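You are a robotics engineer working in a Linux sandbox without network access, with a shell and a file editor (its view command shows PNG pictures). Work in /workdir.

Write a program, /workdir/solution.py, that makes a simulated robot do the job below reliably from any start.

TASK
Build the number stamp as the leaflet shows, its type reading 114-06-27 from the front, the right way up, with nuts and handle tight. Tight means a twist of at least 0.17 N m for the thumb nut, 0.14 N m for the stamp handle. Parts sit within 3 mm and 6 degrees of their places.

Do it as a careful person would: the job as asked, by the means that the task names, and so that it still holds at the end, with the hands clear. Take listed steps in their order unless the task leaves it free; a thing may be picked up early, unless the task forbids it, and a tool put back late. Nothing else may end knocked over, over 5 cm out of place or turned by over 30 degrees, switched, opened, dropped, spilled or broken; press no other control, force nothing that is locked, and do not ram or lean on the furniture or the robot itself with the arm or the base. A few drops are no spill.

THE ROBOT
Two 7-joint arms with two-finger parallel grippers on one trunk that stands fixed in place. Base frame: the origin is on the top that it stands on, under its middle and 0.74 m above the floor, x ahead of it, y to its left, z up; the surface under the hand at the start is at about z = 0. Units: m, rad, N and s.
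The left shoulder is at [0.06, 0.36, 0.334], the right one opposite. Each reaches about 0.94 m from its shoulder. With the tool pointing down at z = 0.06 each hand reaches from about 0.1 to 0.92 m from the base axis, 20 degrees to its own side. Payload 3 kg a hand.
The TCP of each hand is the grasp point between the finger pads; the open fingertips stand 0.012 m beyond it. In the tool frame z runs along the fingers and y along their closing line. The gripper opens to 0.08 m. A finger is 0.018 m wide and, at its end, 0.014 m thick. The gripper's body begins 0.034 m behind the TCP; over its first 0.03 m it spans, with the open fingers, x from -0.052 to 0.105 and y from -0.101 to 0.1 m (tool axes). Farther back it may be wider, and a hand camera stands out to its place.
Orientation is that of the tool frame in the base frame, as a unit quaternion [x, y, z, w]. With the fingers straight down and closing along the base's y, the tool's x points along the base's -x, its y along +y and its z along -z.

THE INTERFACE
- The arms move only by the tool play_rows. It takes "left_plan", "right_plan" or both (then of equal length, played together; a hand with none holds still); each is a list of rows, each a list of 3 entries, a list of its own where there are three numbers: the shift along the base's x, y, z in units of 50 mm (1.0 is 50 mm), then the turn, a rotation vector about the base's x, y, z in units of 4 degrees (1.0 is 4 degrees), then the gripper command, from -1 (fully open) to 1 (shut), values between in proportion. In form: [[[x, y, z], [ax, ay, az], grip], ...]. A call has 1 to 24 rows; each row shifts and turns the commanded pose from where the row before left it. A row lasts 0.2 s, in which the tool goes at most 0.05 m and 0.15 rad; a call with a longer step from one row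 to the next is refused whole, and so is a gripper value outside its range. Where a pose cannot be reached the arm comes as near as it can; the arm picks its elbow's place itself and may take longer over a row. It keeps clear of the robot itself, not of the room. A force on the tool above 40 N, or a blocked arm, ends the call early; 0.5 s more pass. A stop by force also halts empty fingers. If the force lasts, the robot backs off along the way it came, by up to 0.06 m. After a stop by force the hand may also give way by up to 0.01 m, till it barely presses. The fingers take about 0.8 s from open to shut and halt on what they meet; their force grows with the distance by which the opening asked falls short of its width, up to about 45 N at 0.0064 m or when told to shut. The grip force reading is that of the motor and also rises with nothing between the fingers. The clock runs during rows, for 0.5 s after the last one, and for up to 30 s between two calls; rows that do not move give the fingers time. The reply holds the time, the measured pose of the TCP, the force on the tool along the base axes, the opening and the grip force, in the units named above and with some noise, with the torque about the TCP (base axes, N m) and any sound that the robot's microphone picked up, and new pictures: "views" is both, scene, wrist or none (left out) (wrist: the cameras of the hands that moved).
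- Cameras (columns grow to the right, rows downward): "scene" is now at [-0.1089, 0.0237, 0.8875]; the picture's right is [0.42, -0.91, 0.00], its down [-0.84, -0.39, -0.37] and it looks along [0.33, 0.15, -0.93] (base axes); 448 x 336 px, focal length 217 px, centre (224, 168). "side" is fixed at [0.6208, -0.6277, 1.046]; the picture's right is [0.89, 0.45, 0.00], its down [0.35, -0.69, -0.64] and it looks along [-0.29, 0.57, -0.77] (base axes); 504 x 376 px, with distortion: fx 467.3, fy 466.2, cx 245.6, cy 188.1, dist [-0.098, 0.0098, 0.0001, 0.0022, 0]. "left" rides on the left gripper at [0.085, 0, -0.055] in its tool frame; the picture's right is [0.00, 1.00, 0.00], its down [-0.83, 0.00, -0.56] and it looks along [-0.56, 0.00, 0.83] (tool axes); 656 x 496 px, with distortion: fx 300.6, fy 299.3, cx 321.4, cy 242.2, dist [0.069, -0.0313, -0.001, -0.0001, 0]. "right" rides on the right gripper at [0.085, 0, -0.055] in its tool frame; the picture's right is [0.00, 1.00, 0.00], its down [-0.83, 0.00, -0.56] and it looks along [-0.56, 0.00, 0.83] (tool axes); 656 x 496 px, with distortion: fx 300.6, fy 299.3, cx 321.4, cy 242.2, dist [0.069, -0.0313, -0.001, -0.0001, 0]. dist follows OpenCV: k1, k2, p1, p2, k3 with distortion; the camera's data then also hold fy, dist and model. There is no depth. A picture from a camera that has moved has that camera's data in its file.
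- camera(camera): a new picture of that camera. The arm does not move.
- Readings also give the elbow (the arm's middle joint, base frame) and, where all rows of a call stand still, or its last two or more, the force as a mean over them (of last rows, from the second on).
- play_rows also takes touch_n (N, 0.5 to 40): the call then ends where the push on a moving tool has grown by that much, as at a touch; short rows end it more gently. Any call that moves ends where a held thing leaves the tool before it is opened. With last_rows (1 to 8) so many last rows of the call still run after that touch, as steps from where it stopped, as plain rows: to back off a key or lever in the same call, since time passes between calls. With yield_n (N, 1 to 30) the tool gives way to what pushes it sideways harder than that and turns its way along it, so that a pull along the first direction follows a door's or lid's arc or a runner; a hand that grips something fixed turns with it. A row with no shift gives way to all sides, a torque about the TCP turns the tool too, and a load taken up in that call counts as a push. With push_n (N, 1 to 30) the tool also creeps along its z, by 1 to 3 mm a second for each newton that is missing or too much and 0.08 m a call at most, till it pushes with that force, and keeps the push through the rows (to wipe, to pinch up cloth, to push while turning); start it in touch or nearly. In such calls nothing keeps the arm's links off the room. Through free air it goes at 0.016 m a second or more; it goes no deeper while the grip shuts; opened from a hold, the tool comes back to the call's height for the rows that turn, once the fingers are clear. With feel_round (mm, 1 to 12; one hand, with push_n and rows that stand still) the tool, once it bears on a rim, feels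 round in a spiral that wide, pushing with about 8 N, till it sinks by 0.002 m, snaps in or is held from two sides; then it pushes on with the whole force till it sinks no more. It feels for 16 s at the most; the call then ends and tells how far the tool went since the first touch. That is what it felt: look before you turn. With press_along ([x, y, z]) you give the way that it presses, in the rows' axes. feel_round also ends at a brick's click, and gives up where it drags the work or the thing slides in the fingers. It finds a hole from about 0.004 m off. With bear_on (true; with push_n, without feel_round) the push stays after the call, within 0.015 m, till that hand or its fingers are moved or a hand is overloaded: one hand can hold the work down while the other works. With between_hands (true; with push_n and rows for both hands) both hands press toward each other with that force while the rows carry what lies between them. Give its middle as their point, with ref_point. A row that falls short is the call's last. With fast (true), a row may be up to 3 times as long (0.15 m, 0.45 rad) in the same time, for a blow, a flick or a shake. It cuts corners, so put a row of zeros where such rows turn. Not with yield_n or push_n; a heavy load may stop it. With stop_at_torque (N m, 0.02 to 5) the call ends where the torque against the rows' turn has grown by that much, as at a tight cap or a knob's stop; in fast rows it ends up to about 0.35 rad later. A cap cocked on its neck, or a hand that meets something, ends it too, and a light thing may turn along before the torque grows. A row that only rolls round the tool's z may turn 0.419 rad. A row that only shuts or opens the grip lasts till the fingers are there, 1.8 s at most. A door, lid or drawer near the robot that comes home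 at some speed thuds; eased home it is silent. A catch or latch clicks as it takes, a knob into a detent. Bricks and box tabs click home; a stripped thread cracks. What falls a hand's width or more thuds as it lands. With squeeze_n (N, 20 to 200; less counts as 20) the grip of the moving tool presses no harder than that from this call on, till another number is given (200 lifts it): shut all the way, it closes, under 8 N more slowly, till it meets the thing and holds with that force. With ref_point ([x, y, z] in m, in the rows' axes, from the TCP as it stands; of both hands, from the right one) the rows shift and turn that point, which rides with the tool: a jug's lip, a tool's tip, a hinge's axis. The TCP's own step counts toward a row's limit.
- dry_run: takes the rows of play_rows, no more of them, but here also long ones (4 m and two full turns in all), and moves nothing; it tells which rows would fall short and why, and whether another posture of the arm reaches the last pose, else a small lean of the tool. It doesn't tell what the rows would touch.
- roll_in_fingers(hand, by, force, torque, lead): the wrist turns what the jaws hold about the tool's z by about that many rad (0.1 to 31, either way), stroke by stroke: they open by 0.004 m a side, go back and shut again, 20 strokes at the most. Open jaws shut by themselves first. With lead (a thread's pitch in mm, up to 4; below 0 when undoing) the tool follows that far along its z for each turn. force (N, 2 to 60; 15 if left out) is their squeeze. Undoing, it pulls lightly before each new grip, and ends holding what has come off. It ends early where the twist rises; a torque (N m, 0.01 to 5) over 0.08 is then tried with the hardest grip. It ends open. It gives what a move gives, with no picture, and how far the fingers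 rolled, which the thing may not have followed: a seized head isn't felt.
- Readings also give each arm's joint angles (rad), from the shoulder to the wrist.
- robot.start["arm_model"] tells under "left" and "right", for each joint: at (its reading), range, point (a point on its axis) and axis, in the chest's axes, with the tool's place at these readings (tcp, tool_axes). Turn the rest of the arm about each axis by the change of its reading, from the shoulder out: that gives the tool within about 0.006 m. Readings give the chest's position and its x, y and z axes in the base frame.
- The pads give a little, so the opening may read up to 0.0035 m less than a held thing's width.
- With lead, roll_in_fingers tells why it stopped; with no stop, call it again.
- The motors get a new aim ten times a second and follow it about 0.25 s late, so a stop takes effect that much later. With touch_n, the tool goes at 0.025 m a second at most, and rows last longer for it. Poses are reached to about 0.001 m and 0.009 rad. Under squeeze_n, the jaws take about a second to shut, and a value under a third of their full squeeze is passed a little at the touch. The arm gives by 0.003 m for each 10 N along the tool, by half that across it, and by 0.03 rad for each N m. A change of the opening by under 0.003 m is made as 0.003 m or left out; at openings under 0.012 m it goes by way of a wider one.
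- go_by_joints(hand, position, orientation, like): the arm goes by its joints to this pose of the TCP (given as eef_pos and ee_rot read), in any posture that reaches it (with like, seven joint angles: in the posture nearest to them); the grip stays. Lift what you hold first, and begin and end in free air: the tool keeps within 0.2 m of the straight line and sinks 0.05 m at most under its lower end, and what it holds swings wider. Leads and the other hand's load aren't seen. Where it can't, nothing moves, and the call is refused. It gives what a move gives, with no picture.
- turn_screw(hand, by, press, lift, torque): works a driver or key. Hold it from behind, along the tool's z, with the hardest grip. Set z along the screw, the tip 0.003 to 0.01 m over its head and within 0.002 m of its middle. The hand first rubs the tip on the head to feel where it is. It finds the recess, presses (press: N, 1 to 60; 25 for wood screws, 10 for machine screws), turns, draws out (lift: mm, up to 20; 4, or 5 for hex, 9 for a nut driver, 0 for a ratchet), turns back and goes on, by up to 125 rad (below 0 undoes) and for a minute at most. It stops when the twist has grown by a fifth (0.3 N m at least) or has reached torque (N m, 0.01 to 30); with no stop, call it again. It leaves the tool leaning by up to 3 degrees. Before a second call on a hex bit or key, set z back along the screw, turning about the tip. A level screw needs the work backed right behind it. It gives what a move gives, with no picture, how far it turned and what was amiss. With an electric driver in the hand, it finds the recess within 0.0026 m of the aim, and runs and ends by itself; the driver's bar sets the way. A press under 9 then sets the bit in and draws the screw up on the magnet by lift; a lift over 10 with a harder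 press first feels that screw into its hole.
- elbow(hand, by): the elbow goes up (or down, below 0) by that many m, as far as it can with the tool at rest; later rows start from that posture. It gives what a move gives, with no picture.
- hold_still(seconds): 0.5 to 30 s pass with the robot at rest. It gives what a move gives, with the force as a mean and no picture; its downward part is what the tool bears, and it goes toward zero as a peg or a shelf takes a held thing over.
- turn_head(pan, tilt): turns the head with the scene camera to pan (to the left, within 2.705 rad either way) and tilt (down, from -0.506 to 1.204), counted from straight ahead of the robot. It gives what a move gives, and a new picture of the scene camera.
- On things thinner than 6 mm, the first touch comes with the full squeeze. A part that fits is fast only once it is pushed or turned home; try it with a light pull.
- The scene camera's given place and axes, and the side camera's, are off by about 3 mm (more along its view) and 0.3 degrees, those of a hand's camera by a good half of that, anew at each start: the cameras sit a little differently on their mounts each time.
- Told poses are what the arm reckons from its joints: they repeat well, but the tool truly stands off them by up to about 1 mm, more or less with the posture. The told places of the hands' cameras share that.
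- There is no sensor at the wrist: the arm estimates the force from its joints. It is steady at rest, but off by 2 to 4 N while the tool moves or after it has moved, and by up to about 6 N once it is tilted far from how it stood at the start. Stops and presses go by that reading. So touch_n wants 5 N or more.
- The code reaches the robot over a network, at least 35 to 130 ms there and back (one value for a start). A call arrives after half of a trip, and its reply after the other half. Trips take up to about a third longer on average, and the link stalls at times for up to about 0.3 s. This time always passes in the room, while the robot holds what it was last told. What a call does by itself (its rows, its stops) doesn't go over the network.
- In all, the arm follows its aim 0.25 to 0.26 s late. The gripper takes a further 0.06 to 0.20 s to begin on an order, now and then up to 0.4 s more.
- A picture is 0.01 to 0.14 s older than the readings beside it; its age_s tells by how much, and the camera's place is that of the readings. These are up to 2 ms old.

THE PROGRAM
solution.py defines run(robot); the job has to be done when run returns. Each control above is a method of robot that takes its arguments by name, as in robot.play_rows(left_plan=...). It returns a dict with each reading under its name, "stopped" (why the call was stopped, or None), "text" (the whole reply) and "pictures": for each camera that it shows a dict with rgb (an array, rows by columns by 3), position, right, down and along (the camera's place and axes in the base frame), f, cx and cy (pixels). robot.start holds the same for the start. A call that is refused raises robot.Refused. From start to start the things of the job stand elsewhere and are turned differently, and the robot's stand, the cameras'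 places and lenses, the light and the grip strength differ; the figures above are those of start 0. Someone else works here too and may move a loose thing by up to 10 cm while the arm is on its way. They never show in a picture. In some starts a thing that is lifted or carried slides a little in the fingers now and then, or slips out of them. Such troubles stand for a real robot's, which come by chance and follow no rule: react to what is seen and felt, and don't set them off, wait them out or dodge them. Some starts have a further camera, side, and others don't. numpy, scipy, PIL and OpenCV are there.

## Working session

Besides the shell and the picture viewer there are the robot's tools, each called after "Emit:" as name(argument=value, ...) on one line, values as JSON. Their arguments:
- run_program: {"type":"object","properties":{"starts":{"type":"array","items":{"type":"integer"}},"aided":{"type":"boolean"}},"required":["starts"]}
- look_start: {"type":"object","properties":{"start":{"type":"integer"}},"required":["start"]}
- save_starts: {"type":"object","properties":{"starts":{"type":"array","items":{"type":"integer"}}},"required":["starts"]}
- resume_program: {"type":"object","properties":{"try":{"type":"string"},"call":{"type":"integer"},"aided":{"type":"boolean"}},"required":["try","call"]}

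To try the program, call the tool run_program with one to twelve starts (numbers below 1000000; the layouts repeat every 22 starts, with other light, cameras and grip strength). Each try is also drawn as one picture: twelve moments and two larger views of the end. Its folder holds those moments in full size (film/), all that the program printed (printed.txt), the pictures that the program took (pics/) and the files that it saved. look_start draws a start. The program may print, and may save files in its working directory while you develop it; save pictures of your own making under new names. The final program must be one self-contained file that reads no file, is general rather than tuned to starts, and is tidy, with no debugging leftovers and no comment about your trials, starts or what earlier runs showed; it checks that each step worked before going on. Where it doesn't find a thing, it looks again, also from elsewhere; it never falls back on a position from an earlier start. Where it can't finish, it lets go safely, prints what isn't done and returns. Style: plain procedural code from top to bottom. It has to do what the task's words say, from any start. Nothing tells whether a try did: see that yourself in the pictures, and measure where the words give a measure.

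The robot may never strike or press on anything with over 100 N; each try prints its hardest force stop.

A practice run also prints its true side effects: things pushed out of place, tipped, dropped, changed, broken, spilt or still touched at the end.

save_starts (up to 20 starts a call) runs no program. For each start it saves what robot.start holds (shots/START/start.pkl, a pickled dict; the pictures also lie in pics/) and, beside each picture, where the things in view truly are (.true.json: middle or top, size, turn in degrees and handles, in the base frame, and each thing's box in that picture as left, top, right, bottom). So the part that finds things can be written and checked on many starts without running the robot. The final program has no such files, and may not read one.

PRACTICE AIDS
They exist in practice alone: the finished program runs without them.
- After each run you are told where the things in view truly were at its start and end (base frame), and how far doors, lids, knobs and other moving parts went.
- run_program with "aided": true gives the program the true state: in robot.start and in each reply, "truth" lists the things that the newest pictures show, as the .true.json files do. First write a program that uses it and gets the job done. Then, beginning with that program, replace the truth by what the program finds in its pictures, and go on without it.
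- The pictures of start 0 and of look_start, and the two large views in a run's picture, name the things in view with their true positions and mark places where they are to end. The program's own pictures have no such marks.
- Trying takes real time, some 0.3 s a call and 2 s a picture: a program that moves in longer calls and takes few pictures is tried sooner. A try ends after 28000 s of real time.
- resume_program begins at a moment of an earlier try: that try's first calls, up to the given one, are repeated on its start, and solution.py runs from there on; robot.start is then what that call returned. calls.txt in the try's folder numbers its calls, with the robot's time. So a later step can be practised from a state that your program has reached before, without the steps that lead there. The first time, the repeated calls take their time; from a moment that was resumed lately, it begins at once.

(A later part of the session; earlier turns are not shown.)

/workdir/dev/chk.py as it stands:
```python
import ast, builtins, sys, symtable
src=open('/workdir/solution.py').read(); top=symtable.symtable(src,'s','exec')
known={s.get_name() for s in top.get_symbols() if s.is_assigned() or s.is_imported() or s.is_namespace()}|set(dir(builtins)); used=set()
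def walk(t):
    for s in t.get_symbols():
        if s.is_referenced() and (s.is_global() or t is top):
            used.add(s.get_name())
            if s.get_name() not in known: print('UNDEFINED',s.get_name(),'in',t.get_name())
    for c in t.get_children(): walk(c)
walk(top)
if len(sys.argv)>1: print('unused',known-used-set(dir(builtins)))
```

```bash
cd /workdir/dev && cat p6_plan.py p7_do.py mk.sh tr.sh x7.py; ls
```

```text
# ---------------------------------------------------------------- choosing grasps

TILTS = np.radians([0, 10, -10, 20, -20, 30, -30, 40, -40, 50, 60])
TIPPING_TILTS = np.radians([62, 58, 54, 50, 66, -36, -40, -44])
ACROSS, LENGTHWISE, ROUND = (0, 180), (90, 270), range(0, 360, 20)
ALONG = (0, 25, -25, 50, -50, 75, -75, 100, -100)
HOLDS = {  # the turns of the jaws in degrees, the width between them, places along the part, the fingertips' height, cost
    "frame": [(ACROSS, 32, ALONG[:3], 2, 0), (ACROSS, 32, ALONG[:3], 7.5, 0.1)],
    "end": [(ACROSS, 32, (STUD, -STUD), 7.5, 0), (LENGTHWISE, 14.6, (STUD, -STUD), 17, 0.3)],
    "type": [(ACROSS, 20, [0], 18, 0), (ACROSS, 20, [0], 25, 0.8), (LENGTHWISE, 14, [0], 18, 1.5), (LENGTHWISE, 14, [0], 25, 2.3)],
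    "cover": [(ACROSS, 30, ALONG, -5, 0), (ACROSS, 30, ALONG, 0.5, 0.2), (range(0, 360, 30), 6, [0], 8.8, 4)],
    "nut": [(ROUND, 23, [0], 2.5, 0)],
    "handle": [(ROUND, 30, [0], 16, 0)],
}
TIPPING_HEIGHT = {"type": 33.5, "nut": 14.5, "handle": 29.0}


def is_fallen(name, T):
    return kind(name) in TIPPING_HEIGHT and lean_of(T) > 0.8


def grasps(name, T):
    """The ways to hold a part that has a pose, cheapest first: cost, the tool's pose in the part's axes, width."""
    found = []
    if is_fallen(name, T):
        upward, width = np.arctan2(T[2, 1], T[2, 0]), HOLDS[kind(name)][0][1]
        if kind(name) == "type":
            upward = np.round(upward / (np.pi / 2)) * np.pi / 2
            width -= 6 * abs(np.sin(upward))
        for (rank, tilt), shift in itertools.product(enumerate(TIPPING_TILTS), np.arange(0, 10, 1.5)):
            G = place(0, 0, TIPPING_HEIGHT[kind(name)], upward) @ place(shift, yaw=np.pi * (tilt < 0)) @ spin(1, tilt) @ DOWN
            found.append((0.1 * rank + 0.3 * shift, G, width))
    else:
        for yaws, width, places, floor, cost in HOLDS[kind(name)]:
            for yaw, x, tilt in itertools.product(yaws, places, TILTS):
                G = place(x, 0, floor + FINGERTIP * np.cos(tilt) + 9 * abs(np.sin(tilt)), np.radians(yaw)) @ spin(1, tilt) @ DOWN
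                found.append((cost + (x / 55) ** 2 + 2 * abs(tilt) + 2 * tilt ** 2, G, width))
    return sorted(found, key=lambda grasp: grasp[0])


def as_gripped(name, T):
    """The pose to which grasps refer: a cover that lies canted is taken with level jaws at its lower edge."""
    if name != "cover":
        return T
    roll = np.arcsin(T[2, 1])
    return raised(T @ spin(0, -roll), -min(15 * abs(np.sin(roll)), T[2, 3]))


def hover_above(tool, carried, solids):
    """The pose straight above a tool pose at which the hand and what it carries are free to travel."""
    lifts = np.arange(30.0, 130, 10)
    moving = np.array([raised(tool, lift) for lift in lifts])[:, None] @ carried
    clear = (lowest(moving) >= LOOSE_TOP + 12) & (box_gap(moving, solids) >= 16)
    return raised(tool, lifts[clear.argmax()] if clear.any() else 70)


def access(name, hand, T, G, width, drops=(0,), onward=()):
    """How a hand can come down to hold a part at a pose: least cost, postures above it, jaws' opening, drop."""
    solids = obstacles(name)
    near = solids[np.array([point_gap(T[:3, 3], [solid]) for solid in solids]) < 260]
    for drop, (spare, margin) in itertools.product(drops, ((16, 3), (10, 1.5), (6, 1))):
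        tool = raised(T, drop) @ G
        path = np.array([raised(tool, lift) for lift in (0, 15, 30)])[:, None]
        fingers, body = path @ finger_boxes(width, spare, margin), path @ BODY
        if (box_gap(fingers, near).min() > 0.2 and lowest(tool @ finger_boxes(width, spare)) > 0.2 and lowest(body).min() > 3
                and box_gap(body, np.concatenate([near, raised(T, drop) @ shape(name)["solids"]])).min() > 3
                and box_gap(G @ finger_boxes(width + spare), shape(name)["solids"]) > 0.2):
            carried = np.concatenate([BODY, finger_boxes(width + spare), inv(G) @ shape(name)["solids"]])
            Q, costs = postures_along(hand, [hover_above(tool, carried, near), tool, *onward], solids)
            costs = costs + (16 - spare) / 15 + drop / 10
            return {"cost": costs.min(initial=np.inf), "Q": Q, "costs": costs, "jaws": width + spare, "drop": drop}
    return {"cost": np.inf}


def is_barred(barred, hand, tool):
    return any(h == hand and np.allclose(tool[:3, :3], R[:3, :3], atol=0.12) for h, R in barred)


def plan_move(name, T, goals, barred=(), limit=12.0, drops=(0,), plumb=False):
    """The cheapest way for one hand to take a part from a pose to one of the goals, or None."""
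    best, known = None, {}
    for (cost, G, width), hand in itertools.product(grasps(name, T), OTHER):
        if cost + 0.6 > limit:
            break
        tool = as_gripped(name, T) @ G
        if plumb and G[2, 2] > -0.999 or is_barred(barred, hand, tool):
            continue
        taking = access(name, hand, as_gripped(name, T), G, width)
        for goal in goals if cost + taking["cost"] + 0.3 < limit else []:
            key = hand, width, (np.round(goal @ G, 1) + 0).tobytes()
            if key not in known:
                known[key] = access(name, hand, goal, G, width, drops)
            putting = known[key]
            if cost + taking["cost"] + putting["cost"] < limit:
                totals = cost + taking["costs"][:, None] + putting["costs"] + detour(putting["Q"], taking["Q"][:, None])
                if totals.min() < limit:
                    limit = totals.min() - 0.1
                    best = {"hand": hand, "G": G, "width": width, "goal": goal, "take": taking, "put": putting,
                            "q": taking["Q"][totals.min(1).argmin()], "cost": limit}
    return best


def free_spots(name):
    """Bare places on the bench where a part can be set down, the handiest first."""
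    spots = [place(x, y, 0, -np.pi / 2) for x in range(200, 461, 20) for y in range(-400, 401, 20)]
    room = box_gap(np.array(spots)[:, None] @ shape(name)["solids"], obstacles(name), 60.0)
    handy = np.array([np.hypot(T[0, 3] - 370, T[1, 3] / 2) for T in spots]) - 5 * room
    found = []
    for k in np.argsort(handy):
        if room[k] > 22 and all(norm(spots[k][:2, 3] - T[:2, 3]) > 70 for T in found):
            found.append(spots[k])
    return found[:8]


def plan_relay(name, T, goals, barred, plumb):
    """A way to stand a part on the bench, at a place from which it can go on to one of the goals, or None."""
    for spot in free_spots(name):
        turned_spots = [spot @ spin(2, yaw) for yaw in np.radians(range(0, 360, 30 if kind(name) == "type" else 180))]
        if not is_fallen(name, T):
            turned_spots = [P for P in turned_spots if not goals or plan_move(name, P, goals, limit=5, plumb=plumb)]
        elif kind(name) != "type":
            turned_spots = [spot @ spin(2, yaw) for yaw in np.radians(range(0, 360, 30))]
        plan = turned_spots and plan_move(name, T, turned_spots, barred, drops=(0, 8, 16) if kind(name) == "nut" else (0,))
        if plan:
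            return plan
    return None


def trail(T, end, heading, length):
    """The poses, 20 mm apart, of the frame as it trails behind an end that is pulled in a straight line."""
    start = carry(T, [end, 0, 0])
    angle = yaw_of(spin(2, -heading) @ T @ spin(2, np.pi * (end < 0)))
    return np.array([place(*start, heading) @ place(gone, yaw=2 * np.arctan(np.tan(angle / 2) * np.exp(-gone / 150)))
                     @ place(-abs(end)) @ spin(2, np.pi * (end < 0)) for gone in range(0, length + 1, 20)])


def plan_drag(T, goals, barred):
    """A way to pull the frame, which is too heavy to lift by an end, to where its middle can be gripped, or None."""
    solids, posts = obstacles("frame"), np.vstack([MAST[:1], foot_balls("left"), foot_balls("right")])
    best = {"cost": np.inf}
    for length, end, heading in itertools.product((80, 140, 200, 260), (STUD, -STUD), np.radians(range(0, 360, 20))):
        path = trail(T, end, heading, length)
        swept = path[1:, None] @ shape("frame")["solids"]
        if (length / 100 > best["cost"] or box_gap(swept, solids).min() < 6 or path[:, 0, 3].min() < min(T[0, 3], 60) - 10
                or (point_gap(posts[:, :3] * [1, 1, 0], swept[:, 0]) < posts[:, 3] + 6).any()
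                or not plan_move("frame", path[-1], goals, limit=4)):
            continue
        for (cost, G, width), hand in itertools.product(grasps("end", T), OTHER):
            cost += length / 100 - 3
            if G[0, 3] == end and cost < best["cost"] and not is_barred(barred, hand, T @ G):
                way = access("frame", hand, T, G, width, onward=path[2::2] @ G)
                if cost + way["cost"] < best["cost"] and box_gap((path @ G)[:, None] @ np.concatenate([BODY, finger_boxes(width, 16)]), solids).min() > 3:
                    best = {"hand": hand, "G": G, "width": width, "take": way, "put": way, "path": path, "goal": path[-1],
                            "q": way["Q"][way["costs"].argmin()], "cost": cost + way["cost"]}
    return best if "path" in best else None


# ---------------------------------------------------------------- looking round

SURVEY = {"left": [(230, 480, 400), (380, 300, 430), (380, 60, 430), (200, 150, 400)],
          "right": [(230, -480, 400), (380, -300, 430), (200, -170, 400)]}
THINGS = ("leaflet", "jig", "rack", "frame", "rest", "cover", "handle", "nut 1", "nut 2")


def looking_down(x, y, z, yaw=0.0):
    """The tool's pose that puts its camera at a point, looking straight down."""
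    return place(x, y, z, yaw) @ spin(1, 0.598) @ DOWN @ place(-85, 0, 55)


def clear_the_way():
    for hand in OTHER:
        T = tool_pose(hand)
        glide(hand, raised(T, max(0, 345 - T[2, 3])))
        glide(hand, place(min(0, 480 - T[0, 3])) @ tool_pose(hand))
    for hand in sorted(OTHER, key=lambda h: tool_pose(h)[1, 3] * MIRROR[h]):
        park(hand)


def calibrate(hand):
    views = []
    for width in (16, 46, 80):
        set_jaws(hand, width)
        views.append(look(hand))
    state["mount"][hand], met = camera_mount(views)
    state["calibrated"].add(hand)
    trace("mount", hand, state["mount"][hand][:3, 3], met)


def view_from(hand, T):
    """A list with the view from a pose of the tool, empty if the hand can't get there."""
    if not go_to(hand, T):
        return []
    if hand not in state["calibrated"]:
        calibrate(hand)
    if opening(hand) < 75:
        set_jaws(hand, 80)
    return [look(hand)]


def wide_views():
    hands = sorted(SURVEY, key=lambda hand: bool(state["parked"][hand]))
    return [view for hand in hands for point in SURVEY[hand] for view in view_from(hand, looking_down(*point))]


def close_views(T, count=3):
    """Views down on a place from near by and from different sides, with whichever hand gets there."""
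    x, y = np.clip(T[:2, 3], (170, -600), (470, 600))
    views = []
    for hand in sorted(OTHER, key=lambda h: y * MIRROR[h] + 150 * bool(state["parked"][h])):
        for yaw in (0, 1.2, -1.2, 0.6, -0.6, 1.8, -1.8):
            if len(views) < count:
                views += view_from(hand, looking_down(x + 60 * np.cos(yaw), y + 60 * np.sin(yaw), 245, yaw))
    return views


def note(name, T):
    """Keeps a thing's pose; the fronts of the jig and the rack are the sides that face the robot."""
    state["places"][name] = T @ spin(2, np.pi * (name in ("jig", "rack") and T[1, 0] > 0))
    state["missing"].pop(name, None)


def lose(name):
    state["missing"][name] = state["places"].pop(name)


def read_rack(views):
    """Notes the type that stand in the rack's pockets, with their signs."""
    for k, pocket in enumerate(POCKETS):
        name = f"type {k}"
        if name not in state["out of rack"]:
            T, _ = fit(name, views, state["places"]["rack"] @ pocket, (3, 3, 0, 0, 0, 0), (2, 2, 0, 0, 0, 0.03))
            sign, match, T = read_label(views, T)
            trace("type", k, sign, round(match, 2))
            if match > 0.55:
                note(name, T)
                state["signs"][name] = sign
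            elif name in state["places"]:
                lose(name)


def survey():
    """Finds the things on the bench. What doesn't show at first is looked for from elsewhere."""
    views = wide_views()
    state["bench"] = bench_region(views)
    for name in THINGS:
        T = find(name, views, state["bench"])
        if T is not None:
            note(name, T)
    for name in ("jig", "rack", "frame", "cover", "handle", "nut 1", "nut 2"):
        if name not in state["places"] and not locate(name):
            return name
    read_rack(close_views(state["places"]["rack"], 2) or views)
    return None


def search_places(name):
    """Sets of views, each with the region that it covers: round where a part was last, then everywhere."""
    if name in state["missing"]:
        yield close_views(state["missing"][name]), region_about(state["missing"][name], 150)
    yield wide_views(), state["bench"]
    for x, y in itertools.product((400, 230), (0, 280, -280, 540, -540)):
        yield close_views(place(x, y), 2), region_about(place(x, y), 190)


def locate(name):
    """Looks for a thing till it is found. Tells whether it was."""
    for views, region in search_places(name):
        if kind(name) == "type" and name not in state["out of rack"]:
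            rack = find("rack", views, region_about(state["places"]["rack"], 220))
            if rack is not None:
                note("rack", rack)
                read_rack(views)
            if name in state["places"]:
                return True
        T = find(name, views, region) if views else None
        if T is not None:
            note(name, T)
            return True
    return False
cd /workdir/dev; cat p1_base.py p2_motion.py p3_vision.py p4_parts.py p5_find.py p6_plan.py p7_do.py p8_hand.py "$@" > ../solution.py; python chk.py
d=${1:-$(ls -dt /workdir/runs/* | head -1)}; case $d in /*) ;; *) d=/workdir/runs/$d;; esac; echo $d
grep -v -e 'STOP play_rows stopped in row.*changed by as much' -e 'travel True' -e '] find' -e '] type' $d/trace.txt | sed -e 's/left joints allow[^/]*//; s/right joints allow[^/]*//; s/the force on the tool changed by as much as was asked.*/TOUCH/; s/  */ /g; s/\[ /[/g; s/ \]/]/g'

def run(robot):
    begin(robot); state['built'] = set(); state['tries'] = 4
    undone = build(); trace('RESULT', undone); print(undone)
    for hand in OTHER: park(hand)
chk.py
dbg.py
e1.py
e2.py
e3.py
e4.py
e5.py
explib.py
fitcol.py
geo.py
kin0.py
kin1.py
lib.py
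mk.sh
mont.py
p1_base.py
p2_motion.py
p3_vision.py
p4_parts.py
p5_find.py
p6_plan.py
p7_do.py
p8_hand.py
p9_job.py
resid.py
show.py
t1.py
t10.py
t11.py
t12.py
t13.py
t14.py
t15.py
t16.py
t17.py
t18.py
t19.py
t2.py
t20.py
t21.py
t22.py
t23.py
t24.py
t25.py
t26.py
t27.py
t28.py
t29.py
t3.py
t30.py
t31.py
t32.py
t33.py
t34.py
t35.py
t4.py
t5.py
t6.py
t7.py
t8.py
t9.py
top.py
tr.sh
vis0.py
vw.py
x1.py
x2.py
x3.py
x4.py
x5.py
x6.py
x7.py
x8.py
x9.py
xlib.py
```

```bash
cd /workdir/dev && sh mk.sh p9_job.py dbg.py x8.py
```

```text
(no output)
```

Emit:
run_program(starts=[2,3], aided=true)

```text
start 2: the program ran to its end; ended at 454 s after 292 calls; force stops 1, the hardest at 40 N; side effects: none; picture: runs/024_start2/film.png
truly, at the start (base frame, m): stamp frame middle [0.142, -0.084, 0.023], turned -106.0 degrees; number type middle [0.268, 0.413, 0.023], turned -89.0 degrees; number type middle [0.324, 0.368, 0.023], turned -89.0 degrees; number type middle [0.213, 0.32, 0.023], turned -89.0 degrees; dash type middle [0.323, 0.46, 0.023], turned -89.0 degrees; number type middle [0.211, 0.458, 0.023], turned -89.0 degrees; number type middle [0.269, 0.321, 0.023], turned -89.0 degrees; dash type middle [0.213, 0.366, 0.023], turned -89.0 degrees; number type middle [0.324, 0.414, 0.023], turned -89.0 degrees; number type middle [0.267, 0.459, 0.023], turned -89.0 degrees; stamp cover middle [0.294, -0.071, 0.02], turned -102.0 degrees; thumb nut middle [0.399, -0.074, 0.008], turned -82.0 degrees; thumb nut middle [0.489, -0.128, 0.008], turned -87.0 degrees; stamp handle middle [0.248, -0.327, 0.018], turned 42.0 degrees; stamp leaflet middle [0.559, 0.206, 0.133], turned -100.0 degrees; spare type middle [0.268, 0.367, 0.023], turned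 -89.0 degrees
truly, at the end (base frame, m): stamp frame middle [0.239, 0.1, 0.04], turned -90.0 degrees; number type middle [0.268, 0.413, 0.023], turned -89.0 degrees; number type middle [0.324, 0.368, 0.023], turned -89.0 degrees; number type middle [0.213, 0.32, 0.023], turned -89.0 degrees; dash type middle [0.323, 0.46, 0.023], turned -89.0 degrees; number type middle [0.211, 0.458, 0.023], turned -89.0 degrees; number type middle [0.269, 0.321, 0.023], turned -89.0 degrees; dash type middle [0.213, 0.366, 0.023], turned -89.0 degrees; number type middle [0.324, 0.414, 0.023], turned -89.0 degrees; number type middle [0.267, 0.459, 0.023], turned -89.0 degrees; stamp cover middle [0.245, 0.099, 0.059], turned -90.0 degrees; thumb nut middle [0.246, 0.2, 0.064], turned 116.0 degrees; thumb nut middle [0.19, -0.038, 0.012], turned -179.0 degrees; stamp handle middle [0.245, 0.099, 0.082], turned -179.0 degrees; cover rest middle [0.289, -0.121, 0.006], turned -85.0 degrees; spare type middle [0.325, 0.322, 0.023], turned -89.0 degrees
solution.py:1535: RuntimeWarning: invalid value encountered in arccos
  trace(tag, (tool_pose(hand)[:3, 3] - goal[:3, 3]).round(1), 'lean %.1f' % np.degrees(np.arccos(-tool_pose(hand)[2, 2])), 'q', joints(hand).round(1), 'Fz', force(hand)[2], 'Mz', r[hand + '_moment'][2], 'op %.1f' % opening(hand), 'g', r[hand + '_grasp_force'], '|', t['centre'], t['yaw'], t['tilt'], [l for l in r['text'].split('\n') if 'sound' in l or 'short' in l or 'reach' in l or 'heard' in l])

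start 3: the program crashed; ended at 127 s after 80 calls; force stops 0; side effects: none; picture: runs/024_start3/film.png
truly, at the start (base frame, m): stamp frame middle [0.047, -0.24, 0.023], turned -3.0 degrees; number type middle [0.271, 0.293, 0.023], turned -103.0 degrees; number type middle [0.315, 0.236, 0.023], turned -103.0 degrees; number type middle [0.196, 0.216, 0.023], turned -103.0 degrees; dash type middle [0.336, 0.325, 0.023], turned -103.0 degrees; number type middle [0.227, 0.351, 0.023], turned -103.0 degrees; number type middle [0.25, 0.204, 0.023], turned -103.0 degrees; dash type middle [0.206, 0.261, 0.023], turned -103.0 degrees; number type middle [0.326, 0.28, 0.023], turned -103.0 degrees; number type middle [0.282, 0.338, 0.023], turned -103.0 degrees; stamp cover middle [0.259, -0.261, 0.017], turned 106.0 degrees; thumb nut middle [0.379, -0.067, 0.008], turned -56.0 degrees; thumb nut middle [0.491, -0.163, 0.008], turned 29.0 degrees; stamp handle middle [0.354, -0.451, 0.018], turned -135.0 degrees; stamp leaflet middle [0.56, 0.113, 0.133], turned -102.0 degrees; spare type middle [0.305, 0.191, 0.023], turned -103.0 degrees
truly, at the end (base frame, m): stamp frame middle [0.069, -0.2, 0.023], turned 21.0 degrees; number type middle [0.271, 0.293, 0.023], turned -103.0 degrees; number type middle [0.315, 0.236, 0.023], turned -103.0 degrees; number type middle [0.196, 0.216, 0.023], turned -103.0 degrees; dash type middle [0.336, 0.325, 0.023], turned -103.0 degrees; number type middle [0.227, 0.351, 0.023], turned -103.0 degrees; number type middle [0.25, 0.204, 0.023], turned -103.0 degrees; dash type middle [0.206, 0.261, 0.023], turned -103.0 degrees; number type middle [0.326, 0.28, 0.023], turned -103.0 degrees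; number type middle [0.282, 0.338, 0.023], turned -103.0 degrees; stamp cover middle [0.259, -0.261, 0.017], turned 106.0 degrees; thumb nut middle [0.379, -0.067, 0.008], turned -56.0 degrees; stamp handle middle [0.354, -0.451, 0.018], turned -135.0 degrees; cover rest middle [0.239, -0.325, 0.006], turned -82.0 degrees; spare type middle [0.305, 0.191, 0.023], turned -103.0 degrees; spare type middle [0.261, 0.248, 0.023], turned -103.0 degrees
Traceback (most recent call last):
  File "solution.py", line 1556, in run
    assert deliver('frame', 'jig', [place(z=17)], 7, leave); checkpoint('frame')
           ~~~~~~~^^^^^^^^^^^^^^^^^^^^^^^^^^^^^^^^^^^^^^^^^
AssertionError
```

```bash
cd /workdir/dev && sh tr.sh 024_start2 | cut -c1-260
```

```text
/workdir/runs/024_start2
[13 17] mount left [-0.46 -1.32 2.04] 0.98787934
[28 32] mount right [1.59 -0.32 -2.2] 0.9961075
[38 51] ===== frame None direct left 1.22 [-1. 0. 0. 25. 0. 1. 0. 0. -0. 0. -1. 19.5] 48 48 [148.96 -86.29 0.]
[43 60] colour frame 0.34
[45 62] colour frame 0.39
[47 65] at grasp [-0.09 -0.11 -0.3] [0. -0. 0.25]
[53 71] HELD 20 frame true-believed [1.1 0.2 -0.] tilt 0 believed 0.4 met 0.77
[55 74] slid? 0.46 0.88 [-0.96 0.06 3.32] 4.8
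[55 74] HELD 21 frame true-believed [0.2 0.1 0.] tilt 5 believed 4.8 met 0.46
[57 76] down [244.8 73. 43.9] F [1.8 -0.2 -4.1] M [-0.17, 0.21, 0.09] open 32.0 grip 29.2 | / stopped in row 3 (left hand): TOUCH
[57 76] err [-0.43 0.24 7.] [0.05 0.39 0.1]
[59 77] HELD 22 frame true-believed [0.3 -0.2 0.1] tilt 1 believed 0.1 met 0.89
[61 78] HELD 23 frame true-believed [-0.1 -0.3 0.8] tilt 1 believed 0.3 met 0.89
[63 81] down [244.9 72.6 37.5] F [0.2 -1. -4.6] M [-0.05, -0.14, 0.13] open 32.0 grip 29.0 | / stopped in row 6 (left hand): TOUCH
[63 81] err [-0.4 -0.13 0.67] [-0.07 -0.32 0.04]
[66 83] colour frame 0.35
[66 83] seated frame True [-0.53 -0.22 0.66] [-0.01 -0.06 0.1] 0.94
[66 83] CHECKPOINT frame
[66 83] ===== cover None direct right 0.63 [1. -0. -0. 0. -0. -1. 0. 0. -0. 0. -1. 12.5] 46 46 [293.78 -70.65 12.]
[67 85] refused left [1.29 -0.08 -0.43 2.74 -0.16 0.57 -0.56] [0. -0.9 0. 1.9 0. 1.7 -0.3] [306. 72. 138.] [310. 360. 722.] it found no way there; nothing moved
[80 100] at grasp [0.04 0. -0.1] [0.39 -0.12 -0.12]
[87 107] HELD 29 cover true-believed [1.4 0.5 -0.4] tilt 0 believed 0.3 met 0.79
[89 108] HELD 30 cover true-believed [0.7 -0.3 0.5] tilt 0 believed 0.2 met 0.85
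[91 112] down [245. 98.9 63.3] F [0.4 1.1 3.] M [-0.19, 0.11, 0.1] open 28.8 grip 29.4 | / stopped in row 10 (right hand): TOUCH
[91 112] err [-0.02 0.06 0.03] [0.15 0.19 -0.27]
[94 114] seated cover True [0.06 -0.47 0.31] [0.12 -0.32 -0.19] 0.85
[94 114] CHECKPOINT cover
[94 114] ===== nut 1 None direct right 0.46 [-1. 0. 0. 0. 0. 1. 0. 0. -0. 0. -1. 14.5] 39 39 [399.14 -74.51 0.]
[98 119] colour nut 1 0.48
[100 121] colour nut 1 0.17
[102 124] at grasp [0.17 0.55 -0.4] [-0.11 0.34 -0.11]
[108 130] slid? 0.62 0.91 [-0.94 0.03 0.93] 1.37
[108 130] HELD 35 nut 1 true-believed [2.1 -0.1 -0.9] tilt 1 believed 1.4 met 0.62
[110 131] HELD 36 nut 1 true-believed [2. -0.2 -1.6] tilt 2 believed 0.6 met 0.92
[112 133] down [243.8 200. 75.6] F [1.2 0.4 5.8] M [-0.09, -0.11, 0.0] open 22.0 grip 29.0 | 
[112 133] err [0.07 0.37 -1.42] [-0.15 -0.32 0.01]
[112 133] contact [-1.8 0.7 13.5] lean 1.9 q [1.1 0.5 0.1 2.1 -0.2 0.6 1.6] Fz 5.8 Mz 0.0 op 22.0 g 29.0 | [0.245, 0.2, 0.07] -82.0 0 []
[113 134] pressed [-2.1 0.7 13.5] lean 1.9 q [1.1 0.5 0.1 2.1 -0.2 0.6 1.6] Fz 8.4 Mz -0.01 op 22.0 g 28.8 | [0.245, 0.2, 0.07] -82.0 0 []
[114 138] back [-2.3 0.4 11.8] lean 1.7 q [0.4 0.8 0.9 2. -1. 0.8 -2.8] Fz 0.8 Mz -0.32 op 22.0 g 29.4 | [0.243, 0.2, 0.07] -77.0 1 []
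[115 142] fwd 4.6 [-2.2 0.3 11.2] lean 1.7 q [1.1 0.5 0.2 2.1 -0.2 0.5 1.3] Fz 2.2 Mz 0.0 op 22.0 g 28.8 | [0.243, 0.2, 0.07] 21.0 2 []
[116 143] open [-2.2 0.3 11.1] lean 1.7 q [1.1 0.5 0.2 2.1 -0.2 0.5 1.3] Fz 1.5 Mz 0.01 op 30.8 g 0.0 | [0.245, 0.2, 0.069] 21.0 0 []
[120 153] fwd 4.7 [-0.8 -0.4 13.4] lean 0.4 q [1.1 0.5 0.1 2.1 -0.1 0.6 1.3] Fz 0.3 Mz 0.05 op 22.0 g 17.2 | [0.244, 0.199, 0.07] 109.0 0 []
[121 155] open [-0.7 0.2 12.6] lean 0.3 q [1.1 0.5 0.1 2.1 -0.1 0.6 1.3] Fz 1.3 Mz 0.07 op 31.2 g 0.0 | [0.245, 0.199, 0.068] 109.0 0 []
[125 165] fwd 4.6 [0.1 0. 11.3] lean 0.6 q [1.1 0.5 0.2 2.1 -0.2 0.5 1.3] Fz 1.3 Mz 0.07 op 22.0 g 16.9 | [0.246, 0.199, 0.068] -156.0 0 []
[126 166] open [0.3 0.1 11.5] lean 0.6 q [1.1 0.5 0.2 2.1 -0.2 0.6 1.3] Fz 1.4 Mz 0.07 op 31.2 g 0.0 | [0.246, 0.199, 0.068] -156.0 0 []
[130 177] fwd 4.7 [0.7 -0.1 11.4] lean 0.4 q [1.1 0.5 0.1 2.1 -0.1 0.6 1.3] Fz 0.4 Mz 0.03 op 22.4 g 17.2 | [0.246, 0.199, 0.068] -68.0 0 []
[131 179] open [0.7 -0.1 11.2] lean 0.3 q [1.1 0.5 0.1 2.1 -0.1 0.6 1.3] Fz 1.0 Mz 0.03 op 31.2 g 0.2 | [0.246, 0.199, 0.067] -67.0 0 []
[135 190] fwd 4.7 [0. 0.1 9.8] lean 0.3 q [1.1 0.5 0.2 2.1 -0.1 0.6 1.3] Fz -0.1 Mz 0.09 op 22.4 g 17.0 | [0.246, 0.199, 0.066] 23.0 0 []
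[136 192] open [0.2 0. 10.9] lean 0.3 q [1.1 0.5 0.2 2.1 -0.1 0.6 1.3] Fz 0.3 Mz 0.07 op 31.2 g 0.2 | [0.246, 0.199, 0.066] 23.0 0 []
[140 202] fwd 4.6 [0.3 0.2 8.6] lean 0.3 q [1.1 0.5 0.2 2.1 -0.2 0.6 1.2] Fz 1.2 Mz 0.13 op 22.0 g 17.1 | [0.246, 0.199, 0.065] 117.0 0 []
[141 204] open [0.2 0.1 8.8] lean 0.2 q [1.1 0.5 0.2 2.1 -0.2 0.6 1.2] Fz 1.7 Mz 0.0 op 31.2 g 0.0 | [0.246, 0.199, 0.065] 117.0 0 []
[145 213] fwd 4.6 [-0.6 0.1 8.1] lean 0.4 q [1.1 0.5 0.2 2.1 -0.2 0.5 1.2] Fz 2.8 Mz -0.03 op 22.4 g 17.4 | [0.244, 0.199, 0.065] -146.0 0 []
[146 214] open [-0.3 -0.1 9.] lean 0.4 q [1.1 0.5 0.2 2.1 -0.2 0.5 1.2] Fz 3.1 Mz -0.11 op 31.6 g 0.1 | [0.245, 0.199, 0.065] -147.0 0 []
[150 224] fwd 4.6 [-0.3 0. 7.7] lean 0.3 q [1.1 0.5 0.2 2.1 -0.2 0.6 1.2] Fz 1.8 Mz 0.01 op 22.0 g 15.9 | [0.246, 0.199, 0.065] 143.0 0 []
[151 225] open [-0.3 0. 7.7] lean 0.3 q [1.1 0.5 0.2 2.1 -0.2 0.6 1.2] Fz 1.0 Mz -0.05 op 31.2 g 0.1 | [0.246, 0.199, 0.065] 143.0 0 []
[155 235] fwd 4.6 [-0.3 0.2 7.3] lean 0.1 q [1.1 0.5 0.2 2.1 -0.2 0.6 1.2] Fz 0.2 Mz 0.02 op 22.4 g 17.6 | [0.246, 0.199, 0.065] 124.0 0 []
[156 237] open [-0.3 0.2 7.3] lean 0.1 q [1.1 0.5 0.2 2.1 -0.2 0.6 1.2] Fz 0.2 Mz -0.07 op 31.6 g 0.1 | [0.246, 0.199, 0.065] 124.0 0 []
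[160 247] fwd 4.6 [-0.2 0.2 7.5] lean nan q [1.1 0.5 0.2 2.1 -0.2 0.6 1.2] Fz 0.9 Mz 0.21 op 22.0 g 16.8 | [0.246, 0.199, 0.065] 116.0 0 []
[161 248] open [-0.2 -0.1 7.3] lean 0.0 q [1.1 0.5 0.2 2.1 -0.2 0.6 1.3] Fz 1.0 Mz 0.12 op 31.2 g 0.0 | [0.246, 0.199, 0.065] 116.0 0 []
[167 256] ===== nut 2 None direct right 0.57 [-1. 0. 0. 0. 0. 1. 0. 0. -0. 0. -1. 14.5] 39 39 [488.73 -128.71 0.]
[172 267] colour nut 2 0.47
[174 269] colour nut 2 0.21
[176 271] at grasp [-0.72 0.72 -0.6] [-0.23 0. 0.34]
[183 279] slid? 0.67 0.97 [-3.77 0.02 2.43] 0.73
[183 279] HELD 41 nut 2 true-believed [4.5 0.3 -3.1] tilt 0 believed 0.7 met 0.67
[185 280] HELD 42 nut 2 true-believed [4.3 -0.1 -2.6] tilt 0 believed 0.3 met 0.99
[187 283] down [239.7 2.7 76.7] F [-1.3 1.2 1.7] M [-0.02, -0.13, 0.25] open 22.4 grip 29.3 | / stopped in row 4 (right hand): TOUCH
[187 283] err [-0.16 0.59 -2.] [0.09 0.04 0.09]
[187 283] contact [-4.8 3.3 14.4] lean 0.5 q [1. 0.2 0.1 2.7 -0.1 0.3 1.7] Fz 1.7 Mz 0.25 op 22.4 g 29.3 | [0.24, 0.002, 0.071] -117.0 0 []
[188 284] pressed [-4.8 3.4 14.4] lean 0.5 q [1. 0.2 0.1 2.7 -0.1 0.3 1.7] Fz 4.6 Mz 0.25 op 22.4 g 29.0 | [0.24, 0.002, 0.071] -117.0 0 []
[189 287] back [-4.7 2.6 14.3] lean 0.7 q [0.1 0.3 0.9 2.7 -0.7 0.4 -2.8] Fz 6.1 Mz 0.02 op 22.4 g 28.7 | [0.239, 0.002, 0.07] 170.0 1 []
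[190 290] fwd 4.6 [-4.7 3.4 14.3] lean 0.9 q [0.9 0.2 0.1 2.7 -0.1 0.3 1.3] Fz 5.1 Mz -0.06 op 22.4 g 29.4 | [0.24, 0.003, 0.071] -94.0 1 []
[191 291] open [-4.9 3. 13.1] lean 1.0 q [0.9 0.2 0.1 2.7 -0.1 0.3 1.3] Fz 1.1 Mz 0.08 op 31.2 g 0.1 | [0.16, -0.038, 0.012] -177.0 89 []
[195 300] fwd 4.7 [-0.1 0.2 13.9] lean 0.7 q [0.9 0.2 0.2 2.7 -0.1 0.3 1.3] Fz 0.8 Mz 0.07 op 0.0 g 13.9 | [0.19, -0.038, 0.012] -179.0 90 []
[196 301] open [-0.1 0.2 13.9] lean 0.8 q [0.9 0.2 0.2 2.7 -0.1 0.3 1.3] Fz 0.5 Mz 0.04 op 31.2 g 0.1 | [0.19, -0.038, 0.012] -179.0 90 []
[200 307] STOP play_rows stopped in row 11 (right hand): the force on the tool passed its limit at 40 N (the readings are from after the stop); the commanded pose is now the measured one
[200 310] fwd 4.6 [0. 0.6 13.1] lean 0.3 q [0.7 0.2 0.3 2.7 -0.2 0.3 0.3] Fz 8.7 Mz 0.07 op 0.0 g 0.0 | [0.19, -0.038, 0.012] -179.0 90 []
[201 310] more [0. 0.4 13.1] lean 0.3 q [0.7 0.2 0.3 2.7 -0.2 0.3 0.3] Fz 2.1 Mz 0.09 op 0.0 g 0.1 | [0.19, -0.038, 0.012] -179.0 90 []
[202 311] more [0.1 0.4 13.1] lean 0.3 q [0.8 0.2 0.3 2.7 -0.2 0.3 0.4] Fz 1.2 Mz 0.08 op 0.0 g 0.0 | [0.19, -0.038, 0.012] -179.0 90 []
[203 312] more [-0.1 0.5 13.1] lean 0.3 q [0.8 0.2 0.3 2.7 -0.2 0.3 0.5] Fz 1.4 Mz -0.09 op 0.0 g 0.0 | [0.19, -0.038, 0.012] -179.0 90 []
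[204 313] open [-0.1 0.4 13.] lean 0.3 q [0.8 0.2 0.3 2.7 -0.2 0.3 0.5] Fz 1.4 Mz -0.09 op 31.2 g 0.0 | [0.19, -0.038, 0.012] -179.0 90 []
[208 322] fwd 4.7 [0.6 -0.2 11.3] lean 0.4 q [0.9 0.2 0.1 2.7 -0.1 0.3 1.3] Fz 1.8 Mz 0.01 op 4.8 g 28.8 | [0.19, -0.038, 0.012] -179.0 90 []
[209 324] open [0.6 -1. 11.4] lean 0.2 q [0.9 0.2 0.1 2.7 -0.1 0.3 1.3] Fz 1.3 Mz 0.02 op 30.8 g 0.2 | [0.19, -0.038, 0.012] -179.0 90 []
[213 333] fwd 4.6 [0.6 -0.1 10.9] lean 0.4 q [0.9 0.2 0.1 2.7 -0.1 0.3 1.3] Fz 1.3 Mz 0.08 op 5.2 g 17.1 | [0.19, -0.038, 0.012] -179.0 90 []
[214 334] open [0.6 -0.1 10.9] lean 0.4 q [0.9 0.2 0.1 2.7 -0.1 0.3 1.3] Fz 2.1 Mz 0.11 op 31.2 g 0.1 | [0.19, -0.038, 0.012] -179.0 90 []
[218 344] fwd 4.6 [-0.4 0.1 10.4] lean 0.4 q [1. 0.2 0.1 2.7 -0.1 0.3 1.3] Fz 1.2 Mz 0.01 op 5.2 g 17.1 | [0.19, -0.038, 0.012] -179.0 90 []
[219 345] open [-0.2 0.1 10.2] lean 0.4 q [1. 0.2 0.1 2.7 -0.1 0.3 1.3] Fz 1.2 Mz 0.06 op 31.2 g 0.0 | [0.19, -0.038, 0.012] -179.0 90 []
[223 354] fwd 4.6 [0.6 -0. 9.5] lean 0.3 q [1. 0.2 0.1 2.7 -0.1 0.3 1.2] Fz 0.5 Mz 0.08 op 5.2 g 17.5 | [0.19, -0.038, 0.012] -179.0 90 []
[224 356] open [0.6 -0. 9.4] lean 0.3 q [1. 0.2 0.1 2.7 -0.1 0.3 1.2] Fz 0.5 Mz 0.1 op 31.2 g 0.1 | [0.19, -0.038, 0.012] -179.0 90 []
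[228 365] fwd 4.6 [0.3 -0.1 8.6] lean 0.4 q [1. 0.2 0.1 2.7 -0.1 0.2 1.3] Fz 2.7 Mz -0.05 op 5.2 g 17.5 | [0.19, -0.038, 0.012] -179.0 90 []
[229 366] open [0.3 -0.1 8.6] lean 0.4 q [1. 0.2 0.1 2.7 -0.1 0.2 1.3] Fz 2.6 Mz -0.06 op 31.2 g 0.0 | [0.19, -0.038, 0.012] -179.0 90 []
[233 376] fwd 4.6 [0.6 -0.2 8.1] lean 0.5 q [1. 0.2 0.1 2.7 -0.1 0.2 1.3] Fz 0.7 Mz 0.02 op 5.2 g 17.8 | [0.19, -0.038, 0.012] -179.0 90 []
[234 377] open [0.6 -0.2 8.1] lean 0.5 q [1. 0.2 0.1 2.7 -0.1 0.2 1.2] Fz 0.7 Mz 0.07 op 31.2 g 0.1 | [0.19, -0.038, 0.012] -179.0 90 []
[238 386] fwd 4.6 [-0.1 -0. 8.3] lean 0.2 q [1. 0.2 0.1 2.7 -0.1 0.2 1.3] Fz 2.5 Mz 0.08 op 5.2 g 17.3 | [0.19, -0.038, 0.012] -179.0 90 []
[239 388] open [-0.1 -0.1 8.2] lean 0.2 q [1. 0.2 0.1 2.7 -0.1 0.2 1.3] Fz 2.2 Mz 0.11 op 31.2 g 0.0 | [0.19, -0.038, 0.012] -179.0 90 []
[245 396] ===== handle None direct left 1.56 [0.94 0.34 -0. 0. 0.34 -0.94 -0. 0. -0. 0. -1. 28.] 46 46 [247.63 -327.19 0.]
[250 408] refused left [0.81 0.3 0.04 2.01 -0.21 0.74 -0.73] [1.19 0.79 0.14 1.51 -0.13 0.85 -1.42] [477. -99. 218.] [248. -327. 98.] it found no way there; nothing moved
[251 410] refused left [0.98 0.55 0.12 1.76 -0.19 0.8 -1.05] [1.19 0.79 0.14 1.51 -0.13 0.85 -1.42] [382. -231. 164.] [248. -327. 98.] it found no way there; nothing moved
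[254 412] colour handle 0.82
[256 414] colour handle 0.74
[258 417] at grasp [0.05 -0.28 0.6] [0.08 -0.45 -0.08]
[264 424] HELD 47 handle true-believed [0.6 0.1 -0.] tilt 1 believed 0.6 met 0.75
[266 426] HELD 48 handle true-believed [1. -0.3 -0.8] tilt 0 believed 0.4 met 0.8
[268 428] down [244.4 98.7 92.6] F [-0.8 1.5 2.2] M [-0.18, -0.1, 0.14] open 28.0 grip 29.4 | / stops so far: 1, the hardest at 40 N / stopped in row 4 (left hand): TOUCH
[268 428] err [-0.24 -0.44 -1.21] [0.05 0.06 -0.19]
[268 428] contact [-0.3 -0.5 27.2] lean 0.5 q [0.9 -0.1 0.1 3. -0. 0.2 -2.] Fz 2.2 Mz 0.14 op 28.0 g 29.4 | [0.245, 0.099, 0.082] 32.0 0 []
[269 429] pressed [-0.4 -0.5 27.2] lean 0.5 q [0.9 -0.1 0.1 3. -0. 0.2 -2.] Fz 5.0 Mz 0.14 op 28.0 g 29.0 | [0.245, 0.099, 0.082] 32.0 0 []
[270 432] back [-0.2 -0.4 26.6] lean 0.4 q [0.5 -0.1 0.4 3. 0.1 0.2 1.7] Fz 0.6 Mz -0.59 op 28.4 g 29.0 | [0.245, 0.099, 0.082] 35.0 0 []
[271 432] STOP play_rows stopped in row 3 (left hand): the torque grew by the amount asked; the commanded pose is now the measured one
[271 433] fwd 5.1 [-0.2 -0.3 26.5] lean 0.2 q [0.6 -0.1 0.4 3. 0.1 0.2 0.9] Fz 0.2 Mz 0.0 op 28.4 g 28.7 | [0.245, 0.099, 0.082] -12.0 0 []
[272 434] more [-0.2 -0.3 26.5] lean 0.2 q [0.6 -0.1 0.4 3. 0.1 0.2 0.8] Fz 1.3 Mz -0.02 op 28.4 g 29.1 | [0.245, 0.099, 0.082] -19.0 0 []
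[273 435] more [-0.2 -0.3 26.4] lean 0.2 q [0.6 -0.1 0.3 3. 0.1 0.2 0.7] Fz 1.9 Mz -0.05 op 28.4 g 28.8 | [0.245, 0.099, 0.082] -24.0 0 []
[274 436] more [-0.2 -0.3 26.4] lean 0.2 q [0.6 -0.1 0.3 3. 0.1 0.2 0.6] Fz 1.0 Mz 0.0 op 28.4 g 28.9 | [0.245, 0.099, 0.082] -30.0 0 []
[275 437] open [-0.2 -0.3 26.4] lean 0.2 q [0.6 -0.1 0.3 3. 0.1 0.2 0.6] Fz 0.7 Mz 0.03 op 38.4 g 0.1 | [0.245, 0.099, 0.082] -30.0 0 []
[279 440] STOP play_rows stopped in row 7 (left hand): the torque grew by the amount asked; the commanded pose is now the measured one
[279 443] fwd 5.1 [-0.3 -1. 26.1] lean 0.2 q [0.7 -0.1 0.3 3. 0. 0.2 -0.5] Fz 2.0 Mz -0.17 op 28.0 g 28.9 | [0.244, 0.1, 0.082] -162.0 0 []
[280 444] more [0.2 -1.1 26.1] lean 0.3 q [0.7 -0.1 0.3 3. 0. 0.2 -0.6] Fz 1.8 Mz 0.05 op 28.0 g 29.1 | [0.245, 0.1, 0.082] -167.0 0 []
[281 445] more [-0.1 -1.1 26.] lean 0.2 q [0.7 -0.1 0.2 3. 0. 0.2 -0.7] Fz -0.8 Mz 0.1 op 28.0 g 28.4 | [0.245, 0.1, 0.082] -173.0 0 []
[282 446] more [-0.2 -1.1 26.] lean 0.4 q [0.7 -0.1 0.2 3. 0. 0.2 -0.8] Fz 1.1 Mz -0.15 op 28.0 g 29.1 | [0.245, 0.1, 0.082] -179.0 0 []
[283 447] open [-0.2 -1.1 26.] lean 0.4 q [0.7 -0.1 0.2 3. 0. 0.2 -0.8] Fz 0.9 Mz -0.18 op 38.4 g 0.1 | [0.245, 0.1, 0.082] -179.0 0 []
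```

```bash
cd /workdir/dev && sh tr.sh 024_start3 | cut -c1-260
```

```text
/workdir/runs/024_start3
[4 6] refused left [-0.07 -0.39 -0.01 2.45 -0. 1.09 -0.08] [0. -0.9 0. 1.9 0. 1.7 -0.3] [480. 395. 345.] [310. 360. 722.] it found no way there; nothing moved
[6 9] refused right [0.38 -0.2 0.13 2.26 0.03 1.08 0.49] [0. -0.9 0. 1.9 0. 1.7 -0.3] [481. -122. 345.] [310. -360. 722.] it found no way there; nothing moved
[15 20] mount left [-2.7 0.45 1.05] 0.9787473
[30 36] mount right [1.29 0.56 0.61] 0.96188205
[40 54] ===== frame None relay right 4.57 [0. 1. -0. 100. 0.94 -0. -0.34 0. -0.34 0. -0.94 31.35] 30.6 30.6 [46.5 -234.11 0.]
[41 86] refused left [-0.26 -0.35 -0.03 2.97 0.55 0.99 0.5] [0. -0.9 0. 1.9 0. 1.7 -0.3] [301. 362. 152.] [310. 360. 722.] it found no way there; nothing moved
[46 94] colour frame 0.37
[48 97] colour frame 0.24
[50 99] at grasp [-0.01 0.17 0.25] [-0.04 0.03 0.02]
[55 104] drag [149.9 -217.8 31.1] F [1.8 -1.4 1.8] M [0.21, -0.01, -0.03] open 14.9 grip 20.9 | 
[57 105] drag [153.9 -198.4 31.7] F [1.1 0.3 0.3] M [0.04, -0.02, -0.02] open 14.9 grip 21.4 | 
[59 106] drag [157. -178.4 31.9] F [0.5 -1.9 1.] M [0.26, 0.0, 0.17] open 14.9 grip 21.1 | 
[61 108] drag [160.3 -158.7 31.7] F [1.1 -0.9 0.9] M [0.24, -0.02, 0.13] open 14.9 grip 20.9 | 
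[63 110] ===== frame None direct right 3.75 [-0.98 0. -0.17 25. 0. 1. 0. 0. 0.17 0. -0.98 20.88] 48 48 [69.58 -202. 0.56]
[67 123] refused right [1.2 0.16 -0.33 2.62 -2.59 -0.45 -2.21] [1.45 0.11 -0.39 2.84 -2.72 -0.37 -2.93] [168. -109. 110.] [92. -191. 91.] it found no way there; nothing moved
[68 124] refused right [1.19 0.13 -0.22 2.73 -2.7 -0.4 -2.53] [1.45 0.11 -0.39 2.84 -2.72 -0.37 -2.93] [127. -148. 99.] [92. -191. 91.] it found no way there; nothing moved
[70 125] refused right [1.23 0.04 -0.15 2.81 -2.84 -0.44 -2.66] [1.45 0.11 -0.39 2.84 -2.72 -0.37 -2.93] [101. -181. 113.] [92. -191. 91.] it found no way there; nothing moved
[72 127] refused right [1.15 -0.07 -0.2 2.71 -2.74 -0.48 -2.92] [1.45 0.11 -0.39 2.84 -2.72 -0.37 -2.93] [147. -119. 157.] [92. -191. 91.] it found no way there; nothing moved
```

```bash
cd /workdir/runs && ls; grep -h -e 'rolled' -e 'STOP roll' */trace.txt */printed.txt 2>/dev/null | sed -e 's/  */ /g' | cut -c1-420 | head -40
```

```text
003_start3
004_start8
005_start3
006_start20
007_start10
008_start0
008_start3
009_start1
009_start10
009_start11
009_start2
009_start4
009_start5
009_start6
009_start7
009_start8
009_start9
010_start12
010_start13
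010_start14
010_start15
010_start16
010_start17
010_start18
010_start19
010_start20
010_start21
011_start10
012_start10
013_start10
014_start10
015_start10
016_start10
017_start10
018_start2
019_start2
020_start13
020_start15
020_start2
020_start3
021_start3
022_start3
023_start3
024_start2
024_start3
[164 273] rolled [245.3 1. 73.2] F [-0.3 0.5 1.1] M [-0.1, -0.16, -0.26] open 35.2 grip 0.1 | stops so far: 3, the hardest at 40 N / fingers rolled: 19.373 / strokes: 7
[166 343] rolled [244.7 0.7 70. ] F [1.1 1.2 0.8] M [0.02, -0.03, 0.12] open 35.2 grip 0.1 | stops so far: 3, the hardest at 40 N / fingers rolled: 15.83 / strokes: 7
[168 343] STOP roll_in_fingers the twist at the wrist rose to the torque asked for
[168 382] rolled [244.9 0.3 72.8] F [1.1 1.5 0.5] M [-0.06, 0.09, -0.04] open 35.2 grip 0.1 | stops so far: 3, the hardest at 40 N / fingers rolled: 5.201 / strokes: 4 / stopped: the twist at the wrist rose to the torque asked for
[291 375] STOP roll_in_fingers the grip shut on nothing
[291 408] rolled [246.8 3.4 75.7] F [-0.8 -1.4 0.5] M [0.26, -0.11, 0.08] open 0.0 grip 18.2 | fingers rolled: 6.807 / strokes: 3 / stopped: the grip shut on nothing
[320 509] rolled [244. 0.5 84.8] F [ 0.1 -1.5 0.7] M [0.1, 0.06, 0.06] open 34.8 grip 0.1 | fingers rolled: 16.406 / strokes: 6
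[321 509] STOP roll_in_fingers the force on the tool passed its limit at 43 N (the readings are from after the stop); the commanded pose is now the measured one
[321 543] rolled [243.9 1.2 87.4] F [-0.5 -4. 8.9] M [0.35, 0.14, 0.01] open 0.0 grip 27.9 | stops so far: 1, the hardest at 43 N / stopped: the force on the tool passed its limit at 43 N (the readings are from after the stop); the commanded pose is now the measured one / fingers rolled: 3.211 / strokes: 3
[343 567] STOP roll_in_fingers the grip shut on nothing
[343 586] rolled [244.7 3.3 77.4] F [-1.2 -0.2 0.1] M [0.06, -0.03, -0.01] open 0.0 grip 20.4 | stops so far: 1, the hardest at 43 N / fingers rolled: 2.845 / strokes: 2 / stopped: the grip shut on nothing
[335 486] rolled [244. 51. 76.] F [ 0. -0.9 -0.2] M [0.27, 0.19, -0.05] open 34.9 grip 0.1 | fingers rolled: 19.199 / strokes: 7
[336 545] rolled [245.3 50.7 76.6] F [-1.4 -0.4 -0.2] M [0.27, -0.01, -0.04] open 34.9 grip 0.0 | fingers rolled: 15.708 / strokes: 6
[337 613] rolled [245.7 51.2 79.6] F [-0.8 -1.4 -1.4] M [0.34, 0.07, -0.06] open 34.7 grip 0.0 | fingers rolled: 15.708 / strokes: 6
[338 613] STOP roll_in_fingers the twist at the wrist rose to the torque asked for
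[338 662] rolled [245.3 50.1 81.3] F [-2.5 -0.8 1. ] M [0.25, -0.12, -0.01] open 34.4 grip 0.0 | fingers rolled: 6.353 / strokes: 5 / stopped: the twist at the wrist rose to the torque asked for
```

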